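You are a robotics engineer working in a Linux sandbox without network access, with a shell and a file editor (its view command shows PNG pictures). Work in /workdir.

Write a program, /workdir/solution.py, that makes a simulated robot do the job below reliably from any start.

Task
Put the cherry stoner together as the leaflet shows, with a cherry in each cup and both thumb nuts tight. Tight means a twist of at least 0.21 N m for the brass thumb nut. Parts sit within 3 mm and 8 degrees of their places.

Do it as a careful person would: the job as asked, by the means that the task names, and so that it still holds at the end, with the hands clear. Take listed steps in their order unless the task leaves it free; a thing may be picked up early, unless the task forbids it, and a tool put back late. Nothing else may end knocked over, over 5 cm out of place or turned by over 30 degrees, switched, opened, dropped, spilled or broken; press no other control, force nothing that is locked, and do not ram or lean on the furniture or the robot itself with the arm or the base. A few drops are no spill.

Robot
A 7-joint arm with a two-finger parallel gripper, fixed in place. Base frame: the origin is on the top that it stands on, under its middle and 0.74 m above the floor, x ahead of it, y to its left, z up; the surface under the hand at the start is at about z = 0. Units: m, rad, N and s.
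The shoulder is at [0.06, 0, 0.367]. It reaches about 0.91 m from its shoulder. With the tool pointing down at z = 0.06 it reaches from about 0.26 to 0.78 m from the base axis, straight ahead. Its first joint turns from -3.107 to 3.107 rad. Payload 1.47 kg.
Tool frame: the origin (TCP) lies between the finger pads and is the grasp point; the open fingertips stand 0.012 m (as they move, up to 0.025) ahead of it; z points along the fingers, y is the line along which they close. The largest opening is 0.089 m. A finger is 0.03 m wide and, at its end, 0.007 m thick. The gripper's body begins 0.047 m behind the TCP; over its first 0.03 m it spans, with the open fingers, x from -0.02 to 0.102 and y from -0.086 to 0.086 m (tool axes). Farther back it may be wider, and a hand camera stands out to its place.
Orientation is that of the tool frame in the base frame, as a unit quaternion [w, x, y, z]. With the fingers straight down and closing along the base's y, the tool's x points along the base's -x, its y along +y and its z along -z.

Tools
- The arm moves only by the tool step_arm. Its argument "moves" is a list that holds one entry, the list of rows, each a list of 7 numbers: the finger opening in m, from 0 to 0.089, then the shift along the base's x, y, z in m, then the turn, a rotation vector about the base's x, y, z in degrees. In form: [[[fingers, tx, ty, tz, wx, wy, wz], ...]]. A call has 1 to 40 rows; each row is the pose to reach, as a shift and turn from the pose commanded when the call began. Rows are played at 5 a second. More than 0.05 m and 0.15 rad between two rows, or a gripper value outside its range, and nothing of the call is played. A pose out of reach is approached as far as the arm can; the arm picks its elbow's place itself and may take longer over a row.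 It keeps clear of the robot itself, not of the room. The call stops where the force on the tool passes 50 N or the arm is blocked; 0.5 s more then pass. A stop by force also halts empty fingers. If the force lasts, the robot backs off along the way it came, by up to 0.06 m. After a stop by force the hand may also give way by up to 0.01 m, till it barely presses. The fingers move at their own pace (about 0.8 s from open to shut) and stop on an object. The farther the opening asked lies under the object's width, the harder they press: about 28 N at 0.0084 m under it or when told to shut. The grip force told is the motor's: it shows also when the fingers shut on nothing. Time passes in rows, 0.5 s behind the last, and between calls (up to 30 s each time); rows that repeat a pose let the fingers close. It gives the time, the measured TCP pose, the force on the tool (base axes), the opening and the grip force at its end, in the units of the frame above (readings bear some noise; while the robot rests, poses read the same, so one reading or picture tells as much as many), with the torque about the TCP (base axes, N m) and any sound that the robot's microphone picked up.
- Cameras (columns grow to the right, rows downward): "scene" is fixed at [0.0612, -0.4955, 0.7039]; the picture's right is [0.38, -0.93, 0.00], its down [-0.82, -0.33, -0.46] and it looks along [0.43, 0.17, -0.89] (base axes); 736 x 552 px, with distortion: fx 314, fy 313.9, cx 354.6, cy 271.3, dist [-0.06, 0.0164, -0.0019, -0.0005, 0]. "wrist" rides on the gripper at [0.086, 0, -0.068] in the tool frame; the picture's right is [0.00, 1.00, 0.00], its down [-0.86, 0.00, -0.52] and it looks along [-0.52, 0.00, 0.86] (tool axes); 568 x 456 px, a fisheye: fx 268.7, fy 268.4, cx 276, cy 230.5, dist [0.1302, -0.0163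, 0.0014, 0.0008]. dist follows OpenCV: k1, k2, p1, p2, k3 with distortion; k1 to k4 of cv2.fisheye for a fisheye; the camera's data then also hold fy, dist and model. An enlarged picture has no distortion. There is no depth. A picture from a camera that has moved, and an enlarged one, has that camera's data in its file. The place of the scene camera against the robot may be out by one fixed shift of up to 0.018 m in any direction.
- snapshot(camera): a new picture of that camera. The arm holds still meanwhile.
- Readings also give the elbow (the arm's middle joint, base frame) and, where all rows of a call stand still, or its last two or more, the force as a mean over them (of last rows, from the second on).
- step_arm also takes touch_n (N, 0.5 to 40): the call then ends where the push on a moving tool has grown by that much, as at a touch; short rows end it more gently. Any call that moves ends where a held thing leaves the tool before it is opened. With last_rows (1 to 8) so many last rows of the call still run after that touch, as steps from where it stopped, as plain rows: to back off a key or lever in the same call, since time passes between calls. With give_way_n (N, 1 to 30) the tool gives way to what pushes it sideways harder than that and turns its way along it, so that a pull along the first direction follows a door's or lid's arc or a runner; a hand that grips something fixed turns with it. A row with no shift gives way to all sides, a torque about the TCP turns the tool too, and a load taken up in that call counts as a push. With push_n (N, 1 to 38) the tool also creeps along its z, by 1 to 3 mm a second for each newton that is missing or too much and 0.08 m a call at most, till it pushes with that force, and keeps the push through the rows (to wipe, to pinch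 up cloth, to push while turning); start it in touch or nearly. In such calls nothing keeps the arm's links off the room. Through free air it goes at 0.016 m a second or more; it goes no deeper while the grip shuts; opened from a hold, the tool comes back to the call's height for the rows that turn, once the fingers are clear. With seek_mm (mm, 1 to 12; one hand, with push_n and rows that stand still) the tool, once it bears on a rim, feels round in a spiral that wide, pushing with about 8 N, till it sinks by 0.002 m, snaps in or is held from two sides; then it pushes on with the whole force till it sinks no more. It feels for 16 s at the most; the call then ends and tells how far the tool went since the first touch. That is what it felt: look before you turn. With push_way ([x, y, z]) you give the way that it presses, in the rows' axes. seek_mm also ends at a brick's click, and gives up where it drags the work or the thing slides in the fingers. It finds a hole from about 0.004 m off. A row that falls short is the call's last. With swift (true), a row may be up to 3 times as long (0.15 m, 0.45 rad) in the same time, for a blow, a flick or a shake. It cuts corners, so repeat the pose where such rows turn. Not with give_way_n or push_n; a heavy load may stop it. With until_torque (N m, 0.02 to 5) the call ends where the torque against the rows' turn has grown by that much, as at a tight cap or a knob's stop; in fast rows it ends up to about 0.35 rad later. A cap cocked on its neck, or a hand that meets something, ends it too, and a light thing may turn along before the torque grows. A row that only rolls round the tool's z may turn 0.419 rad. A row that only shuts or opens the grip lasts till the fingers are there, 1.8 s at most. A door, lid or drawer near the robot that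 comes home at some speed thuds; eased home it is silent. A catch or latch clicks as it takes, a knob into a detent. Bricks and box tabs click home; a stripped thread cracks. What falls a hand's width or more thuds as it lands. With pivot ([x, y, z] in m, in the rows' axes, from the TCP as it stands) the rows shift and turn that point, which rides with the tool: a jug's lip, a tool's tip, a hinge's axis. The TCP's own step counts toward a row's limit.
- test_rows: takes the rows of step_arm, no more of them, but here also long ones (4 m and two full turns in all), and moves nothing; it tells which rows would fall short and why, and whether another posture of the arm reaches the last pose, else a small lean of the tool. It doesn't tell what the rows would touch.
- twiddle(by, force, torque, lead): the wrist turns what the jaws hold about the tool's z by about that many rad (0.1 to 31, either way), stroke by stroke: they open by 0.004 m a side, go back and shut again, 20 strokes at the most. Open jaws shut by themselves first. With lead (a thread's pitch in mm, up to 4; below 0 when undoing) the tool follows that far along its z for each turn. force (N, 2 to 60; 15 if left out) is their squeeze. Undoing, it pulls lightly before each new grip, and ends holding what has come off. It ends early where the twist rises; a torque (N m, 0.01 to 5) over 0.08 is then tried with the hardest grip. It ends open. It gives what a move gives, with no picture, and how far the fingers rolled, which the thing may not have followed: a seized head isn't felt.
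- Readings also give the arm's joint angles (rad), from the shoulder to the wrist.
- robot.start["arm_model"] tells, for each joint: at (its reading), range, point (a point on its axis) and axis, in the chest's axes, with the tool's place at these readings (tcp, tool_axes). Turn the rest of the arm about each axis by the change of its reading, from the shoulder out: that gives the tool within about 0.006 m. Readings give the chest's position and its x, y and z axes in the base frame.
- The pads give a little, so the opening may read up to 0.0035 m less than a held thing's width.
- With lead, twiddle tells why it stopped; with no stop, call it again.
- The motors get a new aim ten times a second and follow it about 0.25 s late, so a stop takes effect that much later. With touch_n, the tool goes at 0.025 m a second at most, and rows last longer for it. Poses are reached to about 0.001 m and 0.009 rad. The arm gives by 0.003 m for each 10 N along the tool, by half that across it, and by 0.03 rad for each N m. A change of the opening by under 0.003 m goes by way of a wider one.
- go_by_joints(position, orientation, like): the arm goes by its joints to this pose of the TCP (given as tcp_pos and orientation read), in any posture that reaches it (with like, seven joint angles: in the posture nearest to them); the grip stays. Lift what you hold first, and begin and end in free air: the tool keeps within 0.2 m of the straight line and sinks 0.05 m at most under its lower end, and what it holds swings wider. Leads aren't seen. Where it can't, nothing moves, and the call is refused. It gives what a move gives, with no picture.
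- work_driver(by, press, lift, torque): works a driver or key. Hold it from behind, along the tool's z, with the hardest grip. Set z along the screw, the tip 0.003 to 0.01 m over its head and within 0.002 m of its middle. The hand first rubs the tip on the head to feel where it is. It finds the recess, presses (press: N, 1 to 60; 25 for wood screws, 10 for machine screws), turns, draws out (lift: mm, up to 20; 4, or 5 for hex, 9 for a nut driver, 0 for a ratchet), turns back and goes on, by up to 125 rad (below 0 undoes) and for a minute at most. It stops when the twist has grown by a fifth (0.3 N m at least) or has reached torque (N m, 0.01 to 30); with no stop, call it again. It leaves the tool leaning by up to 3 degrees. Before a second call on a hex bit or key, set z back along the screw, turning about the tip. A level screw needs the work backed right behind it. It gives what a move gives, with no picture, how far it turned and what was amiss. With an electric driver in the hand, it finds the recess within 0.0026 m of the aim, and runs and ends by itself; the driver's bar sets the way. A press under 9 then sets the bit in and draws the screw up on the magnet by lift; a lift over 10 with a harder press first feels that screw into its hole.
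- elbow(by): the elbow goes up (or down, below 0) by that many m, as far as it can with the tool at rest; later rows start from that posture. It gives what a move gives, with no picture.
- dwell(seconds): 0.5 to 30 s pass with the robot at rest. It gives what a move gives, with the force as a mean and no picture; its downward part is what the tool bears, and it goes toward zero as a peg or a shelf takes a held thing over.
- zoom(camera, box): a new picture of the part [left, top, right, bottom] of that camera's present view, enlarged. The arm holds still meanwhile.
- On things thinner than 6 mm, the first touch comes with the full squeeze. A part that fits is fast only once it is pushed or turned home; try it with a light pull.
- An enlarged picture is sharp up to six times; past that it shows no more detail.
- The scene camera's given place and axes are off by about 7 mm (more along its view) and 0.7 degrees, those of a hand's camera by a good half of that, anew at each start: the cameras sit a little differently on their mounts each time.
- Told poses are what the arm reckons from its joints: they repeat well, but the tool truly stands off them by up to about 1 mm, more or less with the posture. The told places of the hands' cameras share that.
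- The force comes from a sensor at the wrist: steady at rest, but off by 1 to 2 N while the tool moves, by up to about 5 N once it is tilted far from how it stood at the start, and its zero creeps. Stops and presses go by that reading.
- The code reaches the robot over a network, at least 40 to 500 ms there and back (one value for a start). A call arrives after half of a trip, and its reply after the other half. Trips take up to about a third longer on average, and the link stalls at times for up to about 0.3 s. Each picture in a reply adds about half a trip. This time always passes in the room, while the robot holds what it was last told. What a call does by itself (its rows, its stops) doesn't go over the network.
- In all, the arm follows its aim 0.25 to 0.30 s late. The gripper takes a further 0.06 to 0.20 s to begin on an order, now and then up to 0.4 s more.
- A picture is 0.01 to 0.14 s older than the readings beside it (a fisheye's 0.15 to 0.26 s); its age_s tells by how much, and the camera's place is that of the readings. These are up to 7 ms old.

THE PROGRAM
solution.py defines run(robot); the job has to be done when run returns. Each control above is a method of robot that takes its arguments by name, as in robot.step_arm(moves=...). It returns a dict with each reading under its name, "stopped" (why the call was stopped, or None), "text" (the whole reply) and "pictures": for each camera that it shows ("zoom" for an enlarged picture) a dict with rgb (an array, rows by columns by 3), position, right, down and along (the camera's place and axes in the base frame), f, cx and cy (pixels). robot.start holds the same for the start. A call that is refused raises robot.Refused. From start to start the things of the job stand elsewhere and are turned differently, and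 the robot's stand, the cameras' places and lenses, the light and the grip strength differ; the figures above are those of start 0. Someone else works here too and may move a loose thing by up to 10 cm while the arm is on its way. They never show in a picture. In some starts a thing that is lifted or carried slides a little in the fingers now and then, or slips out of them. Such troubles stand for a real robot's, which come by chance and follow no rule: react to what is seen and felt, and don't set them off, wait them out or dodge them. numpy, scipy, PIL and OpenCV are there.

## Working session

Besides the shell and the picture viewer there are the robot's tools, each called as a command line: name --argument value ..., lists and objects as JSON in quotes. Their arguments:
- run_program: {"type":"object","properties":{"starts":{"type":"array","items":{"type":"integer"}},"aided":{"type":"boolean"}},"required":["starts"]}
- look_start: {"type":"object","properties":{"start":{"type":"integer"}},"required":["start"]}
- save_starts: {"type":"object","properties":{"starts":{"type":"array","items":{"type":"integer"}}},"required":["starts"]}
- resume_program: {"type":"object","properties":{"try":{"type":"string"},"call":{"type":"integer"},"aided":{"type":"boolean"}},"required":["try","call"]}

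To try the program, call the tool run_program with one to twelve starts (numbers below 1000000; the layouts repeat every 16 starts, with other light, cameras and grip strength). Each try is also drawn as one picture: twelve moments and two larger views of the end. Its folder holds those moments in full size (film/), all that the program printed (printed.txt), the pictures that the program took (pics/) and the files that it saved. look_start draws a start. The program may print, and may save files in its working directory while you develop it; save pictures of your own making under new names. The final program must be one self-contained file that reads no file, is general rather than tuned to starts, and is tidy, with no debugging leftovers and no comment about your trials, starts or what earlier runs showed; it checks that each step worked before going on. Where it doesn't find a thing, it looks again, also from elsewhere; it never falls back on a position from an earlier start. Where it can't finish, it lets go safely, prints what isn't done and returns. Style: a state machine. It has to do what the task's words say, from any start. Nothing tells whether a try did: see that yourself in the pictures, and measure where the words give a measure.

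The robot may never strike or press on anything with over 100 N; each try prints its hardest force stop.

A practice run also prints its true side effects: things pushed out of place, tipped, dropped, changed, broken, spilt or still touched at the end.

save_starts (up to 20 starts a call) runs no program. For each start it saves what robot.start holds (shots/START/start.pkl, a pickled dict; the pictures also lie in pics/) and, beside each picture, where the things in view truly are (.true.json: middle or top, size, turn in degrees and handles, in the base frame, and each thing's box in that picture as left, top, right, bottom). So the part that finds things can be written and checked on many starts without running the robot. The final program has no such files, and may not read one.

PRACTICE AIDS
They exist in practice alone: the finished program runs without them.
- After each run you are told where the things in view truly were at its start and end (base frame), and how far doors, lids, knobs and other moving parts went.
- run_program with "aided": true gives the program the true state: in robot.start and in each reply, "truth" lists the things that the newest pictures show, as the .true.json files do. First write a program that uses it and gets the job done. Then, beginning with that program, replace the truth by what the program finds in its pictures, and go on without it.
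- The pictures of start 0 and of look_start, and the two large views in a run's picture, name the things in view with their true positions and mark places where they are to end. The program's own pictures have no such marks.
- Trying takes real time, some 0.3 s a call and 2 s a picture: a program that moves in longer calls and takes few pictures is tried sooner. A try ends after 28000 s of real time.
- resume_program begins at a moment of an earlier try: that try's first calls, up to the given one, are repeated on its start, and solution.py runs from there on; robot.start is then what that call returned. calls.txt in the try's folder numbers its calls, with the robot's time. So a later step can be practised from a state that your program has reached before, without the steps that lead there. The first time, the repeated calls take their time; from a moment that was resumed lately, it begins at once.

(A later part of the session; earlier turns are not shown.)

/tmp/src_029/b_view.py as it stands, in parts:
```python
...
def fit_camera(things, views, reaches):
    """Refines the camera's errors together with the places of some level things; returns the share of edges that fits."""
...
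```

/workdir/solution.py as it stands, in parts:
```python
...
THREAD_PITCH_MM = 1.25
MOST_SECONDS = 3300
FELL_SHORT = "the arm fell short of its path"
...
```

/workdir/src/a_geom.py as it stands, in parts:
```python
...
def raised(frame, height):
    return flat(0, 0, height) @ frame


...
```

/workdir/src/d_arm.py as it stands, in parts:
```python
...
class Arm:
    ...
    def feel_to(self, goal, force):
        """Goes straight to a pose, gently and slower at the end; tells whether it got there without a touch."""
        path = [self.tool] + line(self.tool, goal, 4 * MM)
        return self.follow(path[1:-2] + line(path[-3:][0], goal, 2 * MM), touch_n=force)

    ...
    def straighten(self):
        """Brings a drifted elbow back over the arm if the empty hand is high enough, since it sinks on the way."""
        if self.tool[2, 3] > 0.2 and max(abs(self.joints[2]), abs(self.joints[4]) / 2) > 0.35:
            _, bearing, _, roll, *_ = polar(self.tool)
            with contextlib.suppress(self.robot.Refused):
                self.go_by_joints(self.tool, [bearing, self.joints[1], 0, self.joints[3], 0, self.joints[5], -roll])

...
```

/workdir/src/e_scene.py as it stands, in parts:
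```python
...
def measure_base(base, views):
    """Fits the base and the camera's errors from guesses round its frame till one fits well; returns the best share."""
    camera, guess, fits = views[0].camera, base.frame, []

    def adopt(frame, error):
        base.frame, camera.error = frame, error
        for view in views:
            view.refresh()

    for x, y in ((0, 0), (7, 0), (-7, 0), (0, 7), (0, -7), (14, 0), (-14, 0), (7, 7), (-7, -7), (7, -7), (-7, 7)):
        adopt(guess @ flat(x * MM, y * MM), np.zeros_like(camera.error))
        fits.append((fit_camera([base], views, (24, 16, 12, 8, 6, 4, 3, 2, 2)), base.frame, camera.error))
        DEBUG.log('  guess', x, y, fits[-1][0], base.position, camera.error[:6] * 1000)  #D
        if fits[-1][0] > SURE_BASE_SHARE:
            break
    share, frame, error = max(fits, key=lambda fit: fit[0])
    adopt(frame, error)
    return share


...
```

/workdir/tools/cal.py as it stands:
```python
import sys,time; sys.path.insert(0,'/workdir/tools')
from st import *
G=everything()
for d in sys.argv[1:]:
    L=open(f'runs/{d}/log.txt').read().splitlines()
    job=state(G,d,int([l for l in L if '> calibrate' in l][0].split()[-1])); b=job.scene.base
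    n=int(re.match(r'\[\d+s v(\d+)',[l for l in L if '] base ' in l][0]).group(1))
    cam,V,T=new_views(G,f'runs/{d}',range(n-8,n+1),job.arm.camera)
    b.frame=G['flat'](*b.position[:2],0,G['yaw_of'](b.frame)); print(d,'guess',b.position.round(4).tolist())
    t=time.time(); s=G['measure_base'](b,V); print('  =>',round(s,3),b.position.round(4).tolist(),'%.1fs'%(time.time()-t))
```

```bash
cd /workdir && python - <<'E'
p='src/d_arm.py'; s=open(p).read()
old='''        """Brings a drifted elbow back over the arm if the empty hand is high enough, since it sinks on the way."""
        if self.tool[2, 3] > 0.2 and max(abs(self.joints[2]), abs(self.joints[4]) / 2) > 0.35:
'''
new='''        """Brings a drifted elbow back over the arm. The empty hand sinks on the way, so a low one is raised first."""
        drifted, height = max(abs(self.joints[2]), abs(self.joints[4]) / 2) > 0.35, self.tool[2, 3]
        if drifted and (height > 0.2 or self.feel_to(raised(self.tool, 0.22 - height), 14)):
'''
assert old in s; open(p,'w').write(s.replace(old,new))
p='src/e_scene.py'; s=open(p).read()
old="fit_camera([base], views, (24, 16, 12, 8, 6, 4, 3, 2, 2))"
assert old in s; open(p,'w').write(s.replace(old,"fit_camera([base], views, (24, 16, 12, 8, 6, 4) * 3 + (3, 2, 2))"))
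E
(timeout 70 python tools/cal.py 030_start141 028_start126 028_start112 028_start115 028_start116 028_start118 028_start120 >/tmp/b1 2>&1 & timeout 70 python tools/cal.py 028_start114 028_start113 028_start122 028_start124 028_start125 028_start127 030_start143 >/tmp/b2 2>&1; wait); cat /tmp/b1 /tmp/b2 | grep -v pkl
```

```text
030_start141 guess [0.533, -0.2231, 0.0]
  guess 0 0 0.877 [0.54, -0.225, 0.0] [-7.719, -1.39, 0.779, 0.602, -6.537, -4.575]
  => 0.877 [0.5398, -0.2249, 0.0] 0.8s
028_start126 guess [0.4433, -0.2205, 0.0]
  guess 0 0 0.8 [0.44, -0.224, -0.0] [3.16, 2.636, -2.801, 2.896, 2.75, 1.085]
  => 0.8 [0.4395, -0.2245, -0.0] 0.8s
028_start112 guess [0.441, -0.2236, 0.0]
  guess 0 0 0.877 [0.44, -0.225, -0.0] [1.122, -2.364, 4.427, 2.857, 1.811, -8.78]
  => 0.877 [0.4395, -0.2249, -0.0] 0.7s
028_start115 guess [0.4402, -0.2257, 0.0]
  guess 0 0 0.859 [0.44, -0.225, -0.0] [-0.833, 1.167, -3.586, 1.271, -0.849, 0.633]
  => 0.859 [0.4396, -0.2245, -0.0] 0.7s
028_start116 guess [0.4394, -0.2312, 0.0]
  guess 0 0 0.887 [0.439, -0.226, -0.0] [-4.148, 2.594, -2.432, -1.474, -3.884, 1.195]
  => 0.887 [0.4395, -0.2256, -0.0] 0.8s
028_start118 guess [0.47, 0.1507, 0.0]
  guess 0 0 0.837 [0.47, 0.152, -0.0] [-1.521, -3.016, 1.55, -1.936, 1.921, -1.538]
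  => 0.837 [0.4701, 0.1518, -0.0] 0.9s
028_start120 guess [0.4923, -0.2191, 0.0]
  guess 0 0 0.875 [0.49, -0.225, -0.0] [4.145, -1.235, 4.481, 0.6, 2.59, 4.008]
  => 0.875 [0.4899, -0.2246, -0.0] 0.9s
028_start114 guess [0.4387, -0.182, 0.0]
  guess 0 0 0.858 [0.44, -0.175, -0.0] [-3.963, -1.764, 11.387, -1.597, -4.917, -1.954]
  => 0.858 [0.4397, -0.175, -0.0] 0.9s
028_start113 guess [0.4372, 0.1214, 0.0]
  guess 0 0 0.899 [0.435, 0.116, -0.0] [4.401, -0.583, 5.462, -1.49, -0.918, 2.025]
  => 0.899 [0.4348, 0.1163, -0.0] 0.8s
028_start122 guess [0.493, -0.1793, 0.0]
  guess 0 0 0.913 [0.49, -0.176, -0.0] [-5.344, 2.708, -1.509, 0.7, 0.905, -0.707]
  => 0.913 [0.4899, -0.1758, -0.0] 0.7s
028_start124 guess [0.4348, -0.1788, 0.0]
  guess 0 0 0.88 [0.44, -0.175, -0.0] [-1.334, -4.257, -7.373, -4.53, -4.785, -11.369]
  => 0.88 [0.4396, -0.1754, -0.0] 0.8s
028_start125 guess [0.5429, -0.2182, 0.0]
  guess 0 0 0.86 [0.54, -0.224, 0.0] [2.173, -2.356, -1.945, -0.066, 6.014, 3.931]
  => 0.86 [0.5401, -0.2245, 0.0] 0.9s
028_start127 guess [0.4891, -0.1748, 0.0]
  guess 0 0 0.805 [0.49, -0.174, -0.0] [0.284, -3.466, 2.485, -0.134, -1.248, 2.789]
  => 0.805 [0.4901, -0.1743, -0.0] 0.8s
030_start143 guess [0.4909, -0.1738, 0.0]
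  guess 0 0 0.931 [0.49, -0.175, -0.0] [0.95, 0.2, -4.325, -2.353, -0.275, -0.165]
  => 0.931 [0.4901, -0.175, -0.0] 0.8s
```

```bash
cd /workdir && sed -i 's/for x, y in ((0, 0), (7, 0), (-7, 0), (0, 7), (0, -7), (14, 0), (-14, 0), (7, 7), (-7, -7), (7, -7), (-7, 7)):/for x, y in itertools.product((0, 7, -7), repeat=2):/' src/e_scene.py && python tools/build.py final && python tools/names.py && cp solution.py /tmp/solution_final.py && diff /tmp/solution_029.py solution.py; sed -i 's/^MOST_SECONDS = 3300/MOST_SECONDS = 450/' solution.py
```

```text
2027 lines 105928 bytes
undefined []
unused []
unknown attrs []
long lines []
939,940c939,941
<         """Brings a drifted elbow back over the arm; for an empty hand in free air."""
<         if max(abs(self.joints[2]), abs(self.joints[4]) / 2) > 0.35:
---
>         """Brings a drifted elbow back over the arm. The empty hand sinks on the way, so a low one is raised first."""
>         drifted, height = max(abs(self.joints[2]), abs(self.joints[4]) / 2) > 0.35, self.tool[2, 3]
>         if drifted and (height > 0.2 or self.feel_to(raised(self.tool, 0.22 - height), 14)):
974c975
< SEATED_SHARE, SURE_GUARD_SHARE = 0.5, 0.58
---
> SEATED_SHARE, SURE_GUARD_SHARE, SURE_BASE_SHARE = 0.5, 0.58, 0.78
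1088a1090,1108
> def measure_base(base, views):
>     """Fits the base and the camera's errors from guesses round its frame till one fits well; returns the best share."""
>     camera, guess, fits = views[0].camera, base.frame, []
> 
>     def adopt(frame, error):
>         base.frame, camera.error = frame, error
>         for view in views:
>             view.refresh()
> 
>     for x, y in itertools.product((0, 7, -7), repeat=2):
>         adopt(guess @ flat(x * MM, y * MM), np.zeros_like(camera.error))
>         fits.append((fit_camera([base], views, (24, 16, 12, 8, 6, 4) * 3 + (3, 2, 2)), base.frame, camera.error))
>         if fits[-1][0] > SURE_BASE_SHARE:
>             break
>     share, frame, error = max(fits, key=lambda fit: fit[0])
>     adopt(frame, error)
>     return share
> 
> 
1550,1551c1570,1571
< CHERRY_OPENINGS, CHERRY_SQUEEZES = np.array([19.8, 19.8, 17.4]) * MM, (0.6, 10.0)
< MOST_SETBACKS = 30
---
> CHERRY_OPENINGS, CHERRY_SQUEEZES = np.array([19.8, 19.8, 19.0, 18.2, 17.4]) * MM, (1.0, 10.0)
> MOST_SETBACKS = 45
1604c1624
<         share = fit_camera([base], views, (24, 16, 12, 8, 6, 4, 3, 2, 2))
---
>         share = measure_base(base, views)
```

run_program --starts '[141]' --aided true

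```text
start 141: the program ran to its end; ended at 467 s after 334 calls; force stops 0; side effects: none; picture: runs/031_start141/film.png
truly, at the start (base frame, m): white stone tub middle [0.796, -0.094, 0.018], turned 38.0 degrees; white cup plate middle [0.633, -0.373, 0.012], turned -179.0 degrees; ripe cherry middle [0.335, -0.283, 0.014], turned -180.0 degrees; ripe cherry middle [0.284, -0.284, 0.014], turned -113.0 degrees; ripe cherry middle [0.234, -0.284, 0.014], turned -46.0 degrees; ripe cherry middle [0.338, -0.231, 0.014], turned 21.0 degrees; ripe cherry middle [0.285, -0.23, 0.014], turned 88.0 degrees; ripe cherry middle [0.233, -0.23, 0.014], turned 155.0 degrees; clear splash guard middle [0.825, -0.329, 0.014], turned -59.0 degrees; red punch head middle [0.412, -0.381, 0.038], turned 177.0 degrees; coil spring middle [0.544, -0.294, 0.025], turned -20.0 degrees; coil spring middle [0.423, -0.273, 0.007], turned 6.0 degrees; brass thumb nut middle [0.259, -0.16, 0.008], turned -166.0 degrees; brass thumb nut middle [0.259, -0.503, 0.008], turned 116.0 degrees; cherry glaze bottle middle [0.095, -0.29, 0.064], turned -172.0 degrees; apple glaze bottle middle [0.0, -0.36, 0.064], turned 168.0 degrees
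truly, at the end (base frame, m): white stone tub middle [0.541, -0.225, 0.028], turned 0.0 degrees; white cup plate middle [0.633, -0.373, 0.012], turned -179.0 degrees; ripe cherry middle [0.335, -0.283, 0.014], turned -180.0 degrees; ripe cherry middle [0.284, -0.284, 0.014], turned -113.0 degrees; ripe cherry middle [0.234, -0.284, 0.014], turned -46.0 degrees; ripe cherry middle [0.338, -0.231, 0.014], turned 21.0 degrees; ripe cherry middle [0.285, -0.23, 0.014], turned 88.0 degrees; ripe cherry middle [0.233, -0.23, 0.014], turned 155.0 degrees; clear splash guard middle [0.825, -0.329, 0.014], turned -59.0 degrees; red punch head middle [0.36, -0.012, 0.038], turned -180.0 degrees; coil spring middle [0.567, -0.051, 0.025], turned 11.0 degrees; coil spring middle [0.595, 0.076, 0.007], turned -89.0 degrees; brass thumb nut middle [0.259, -0.16, 0.008], turned -166.0 degrees; brass thumb nut middle [0.259, -0.503, 0.008], turned 116.0 degrees; shallow cherry dish middle [0.285, -0.257, 0.006], turned 180.0 degrees; stoner leaflet middle [0.527, -0.557, 0.133], turned 176.0 degrees
Stopped, since the time ran out. Not done: tub, plate, cherry, cherry, cherry, cherry, cherry, cherry, guard, spring, spring, head, nut, nut
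```

```bash
cd /workdir && cp /tmp/solution_final.py solution.py && grep -n "^MOST_SECONDS" solution.py; grep -c "DEBUG\|#D\|truth" solution.py; python -c "g={};exec(open('solution.py').read(),g);print('loads', callable(g['run']))"
```

```text
762:MOST_SECONDS = 3300
2
loads True
```

```bash
cd /workdir && grep -n "DEBUG\|#D\|truth" solution.py; grep -n "^MOST_SECONDS" solution.py; cmp solution.py /tmp/solution_final.py && diff runs/031_start141/solution.py solution.py
```

```text
1020:    """Frames at which a thing that seems to rest level may in truth lean on a neighbour."""
1037:    """Frames at which a thing that seems to sit in its pocket may in truth stand on the ridge round it."""
762:MOST_SECONDS = 3300
762c762
< MOST_SECONDS = 450
---
> MOST_SECONDS = 3300
```

View /workdir/runs/031_start141/film.png

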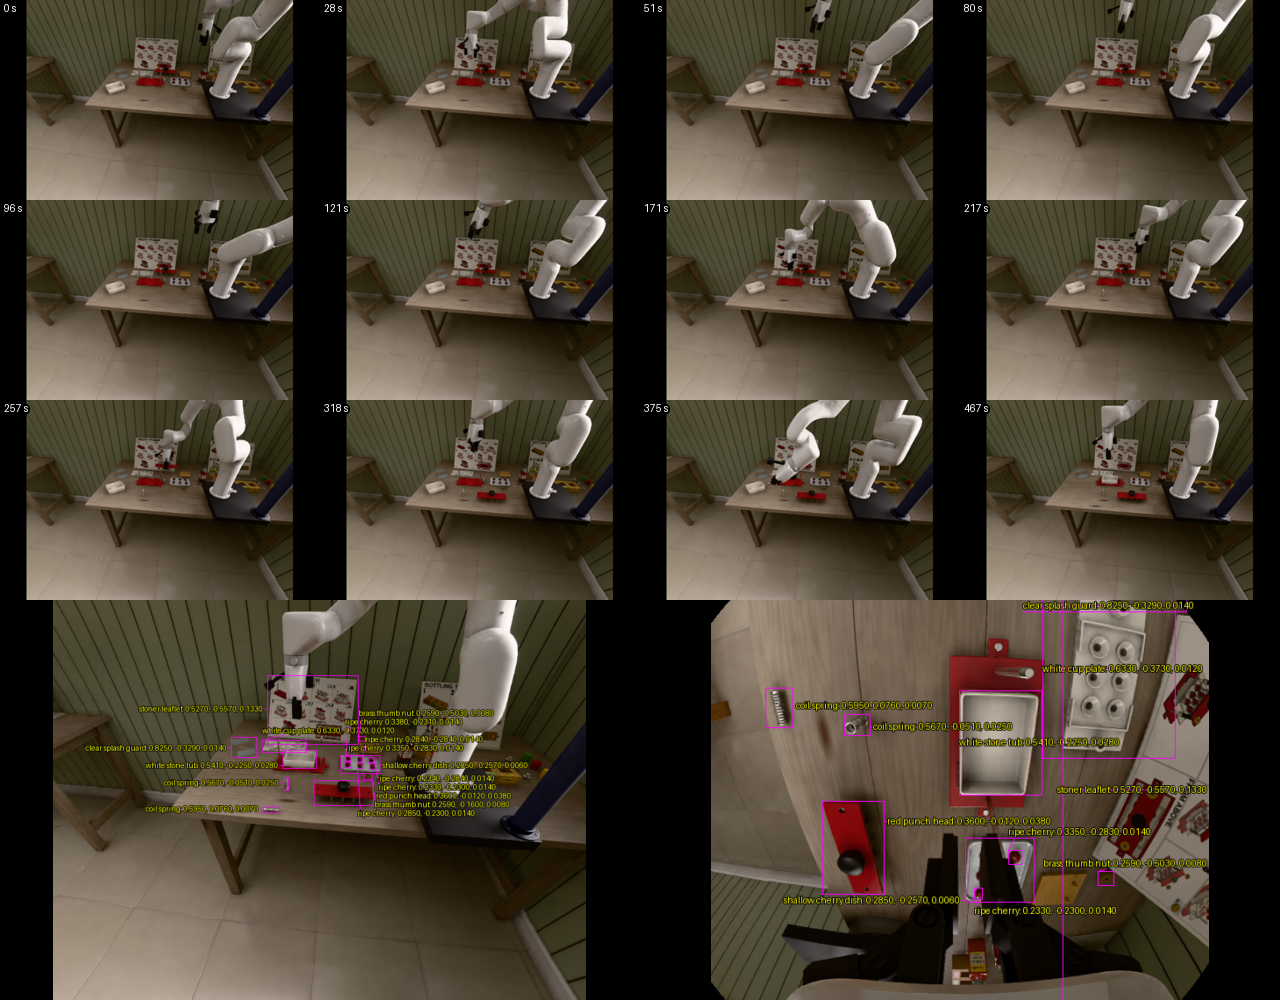

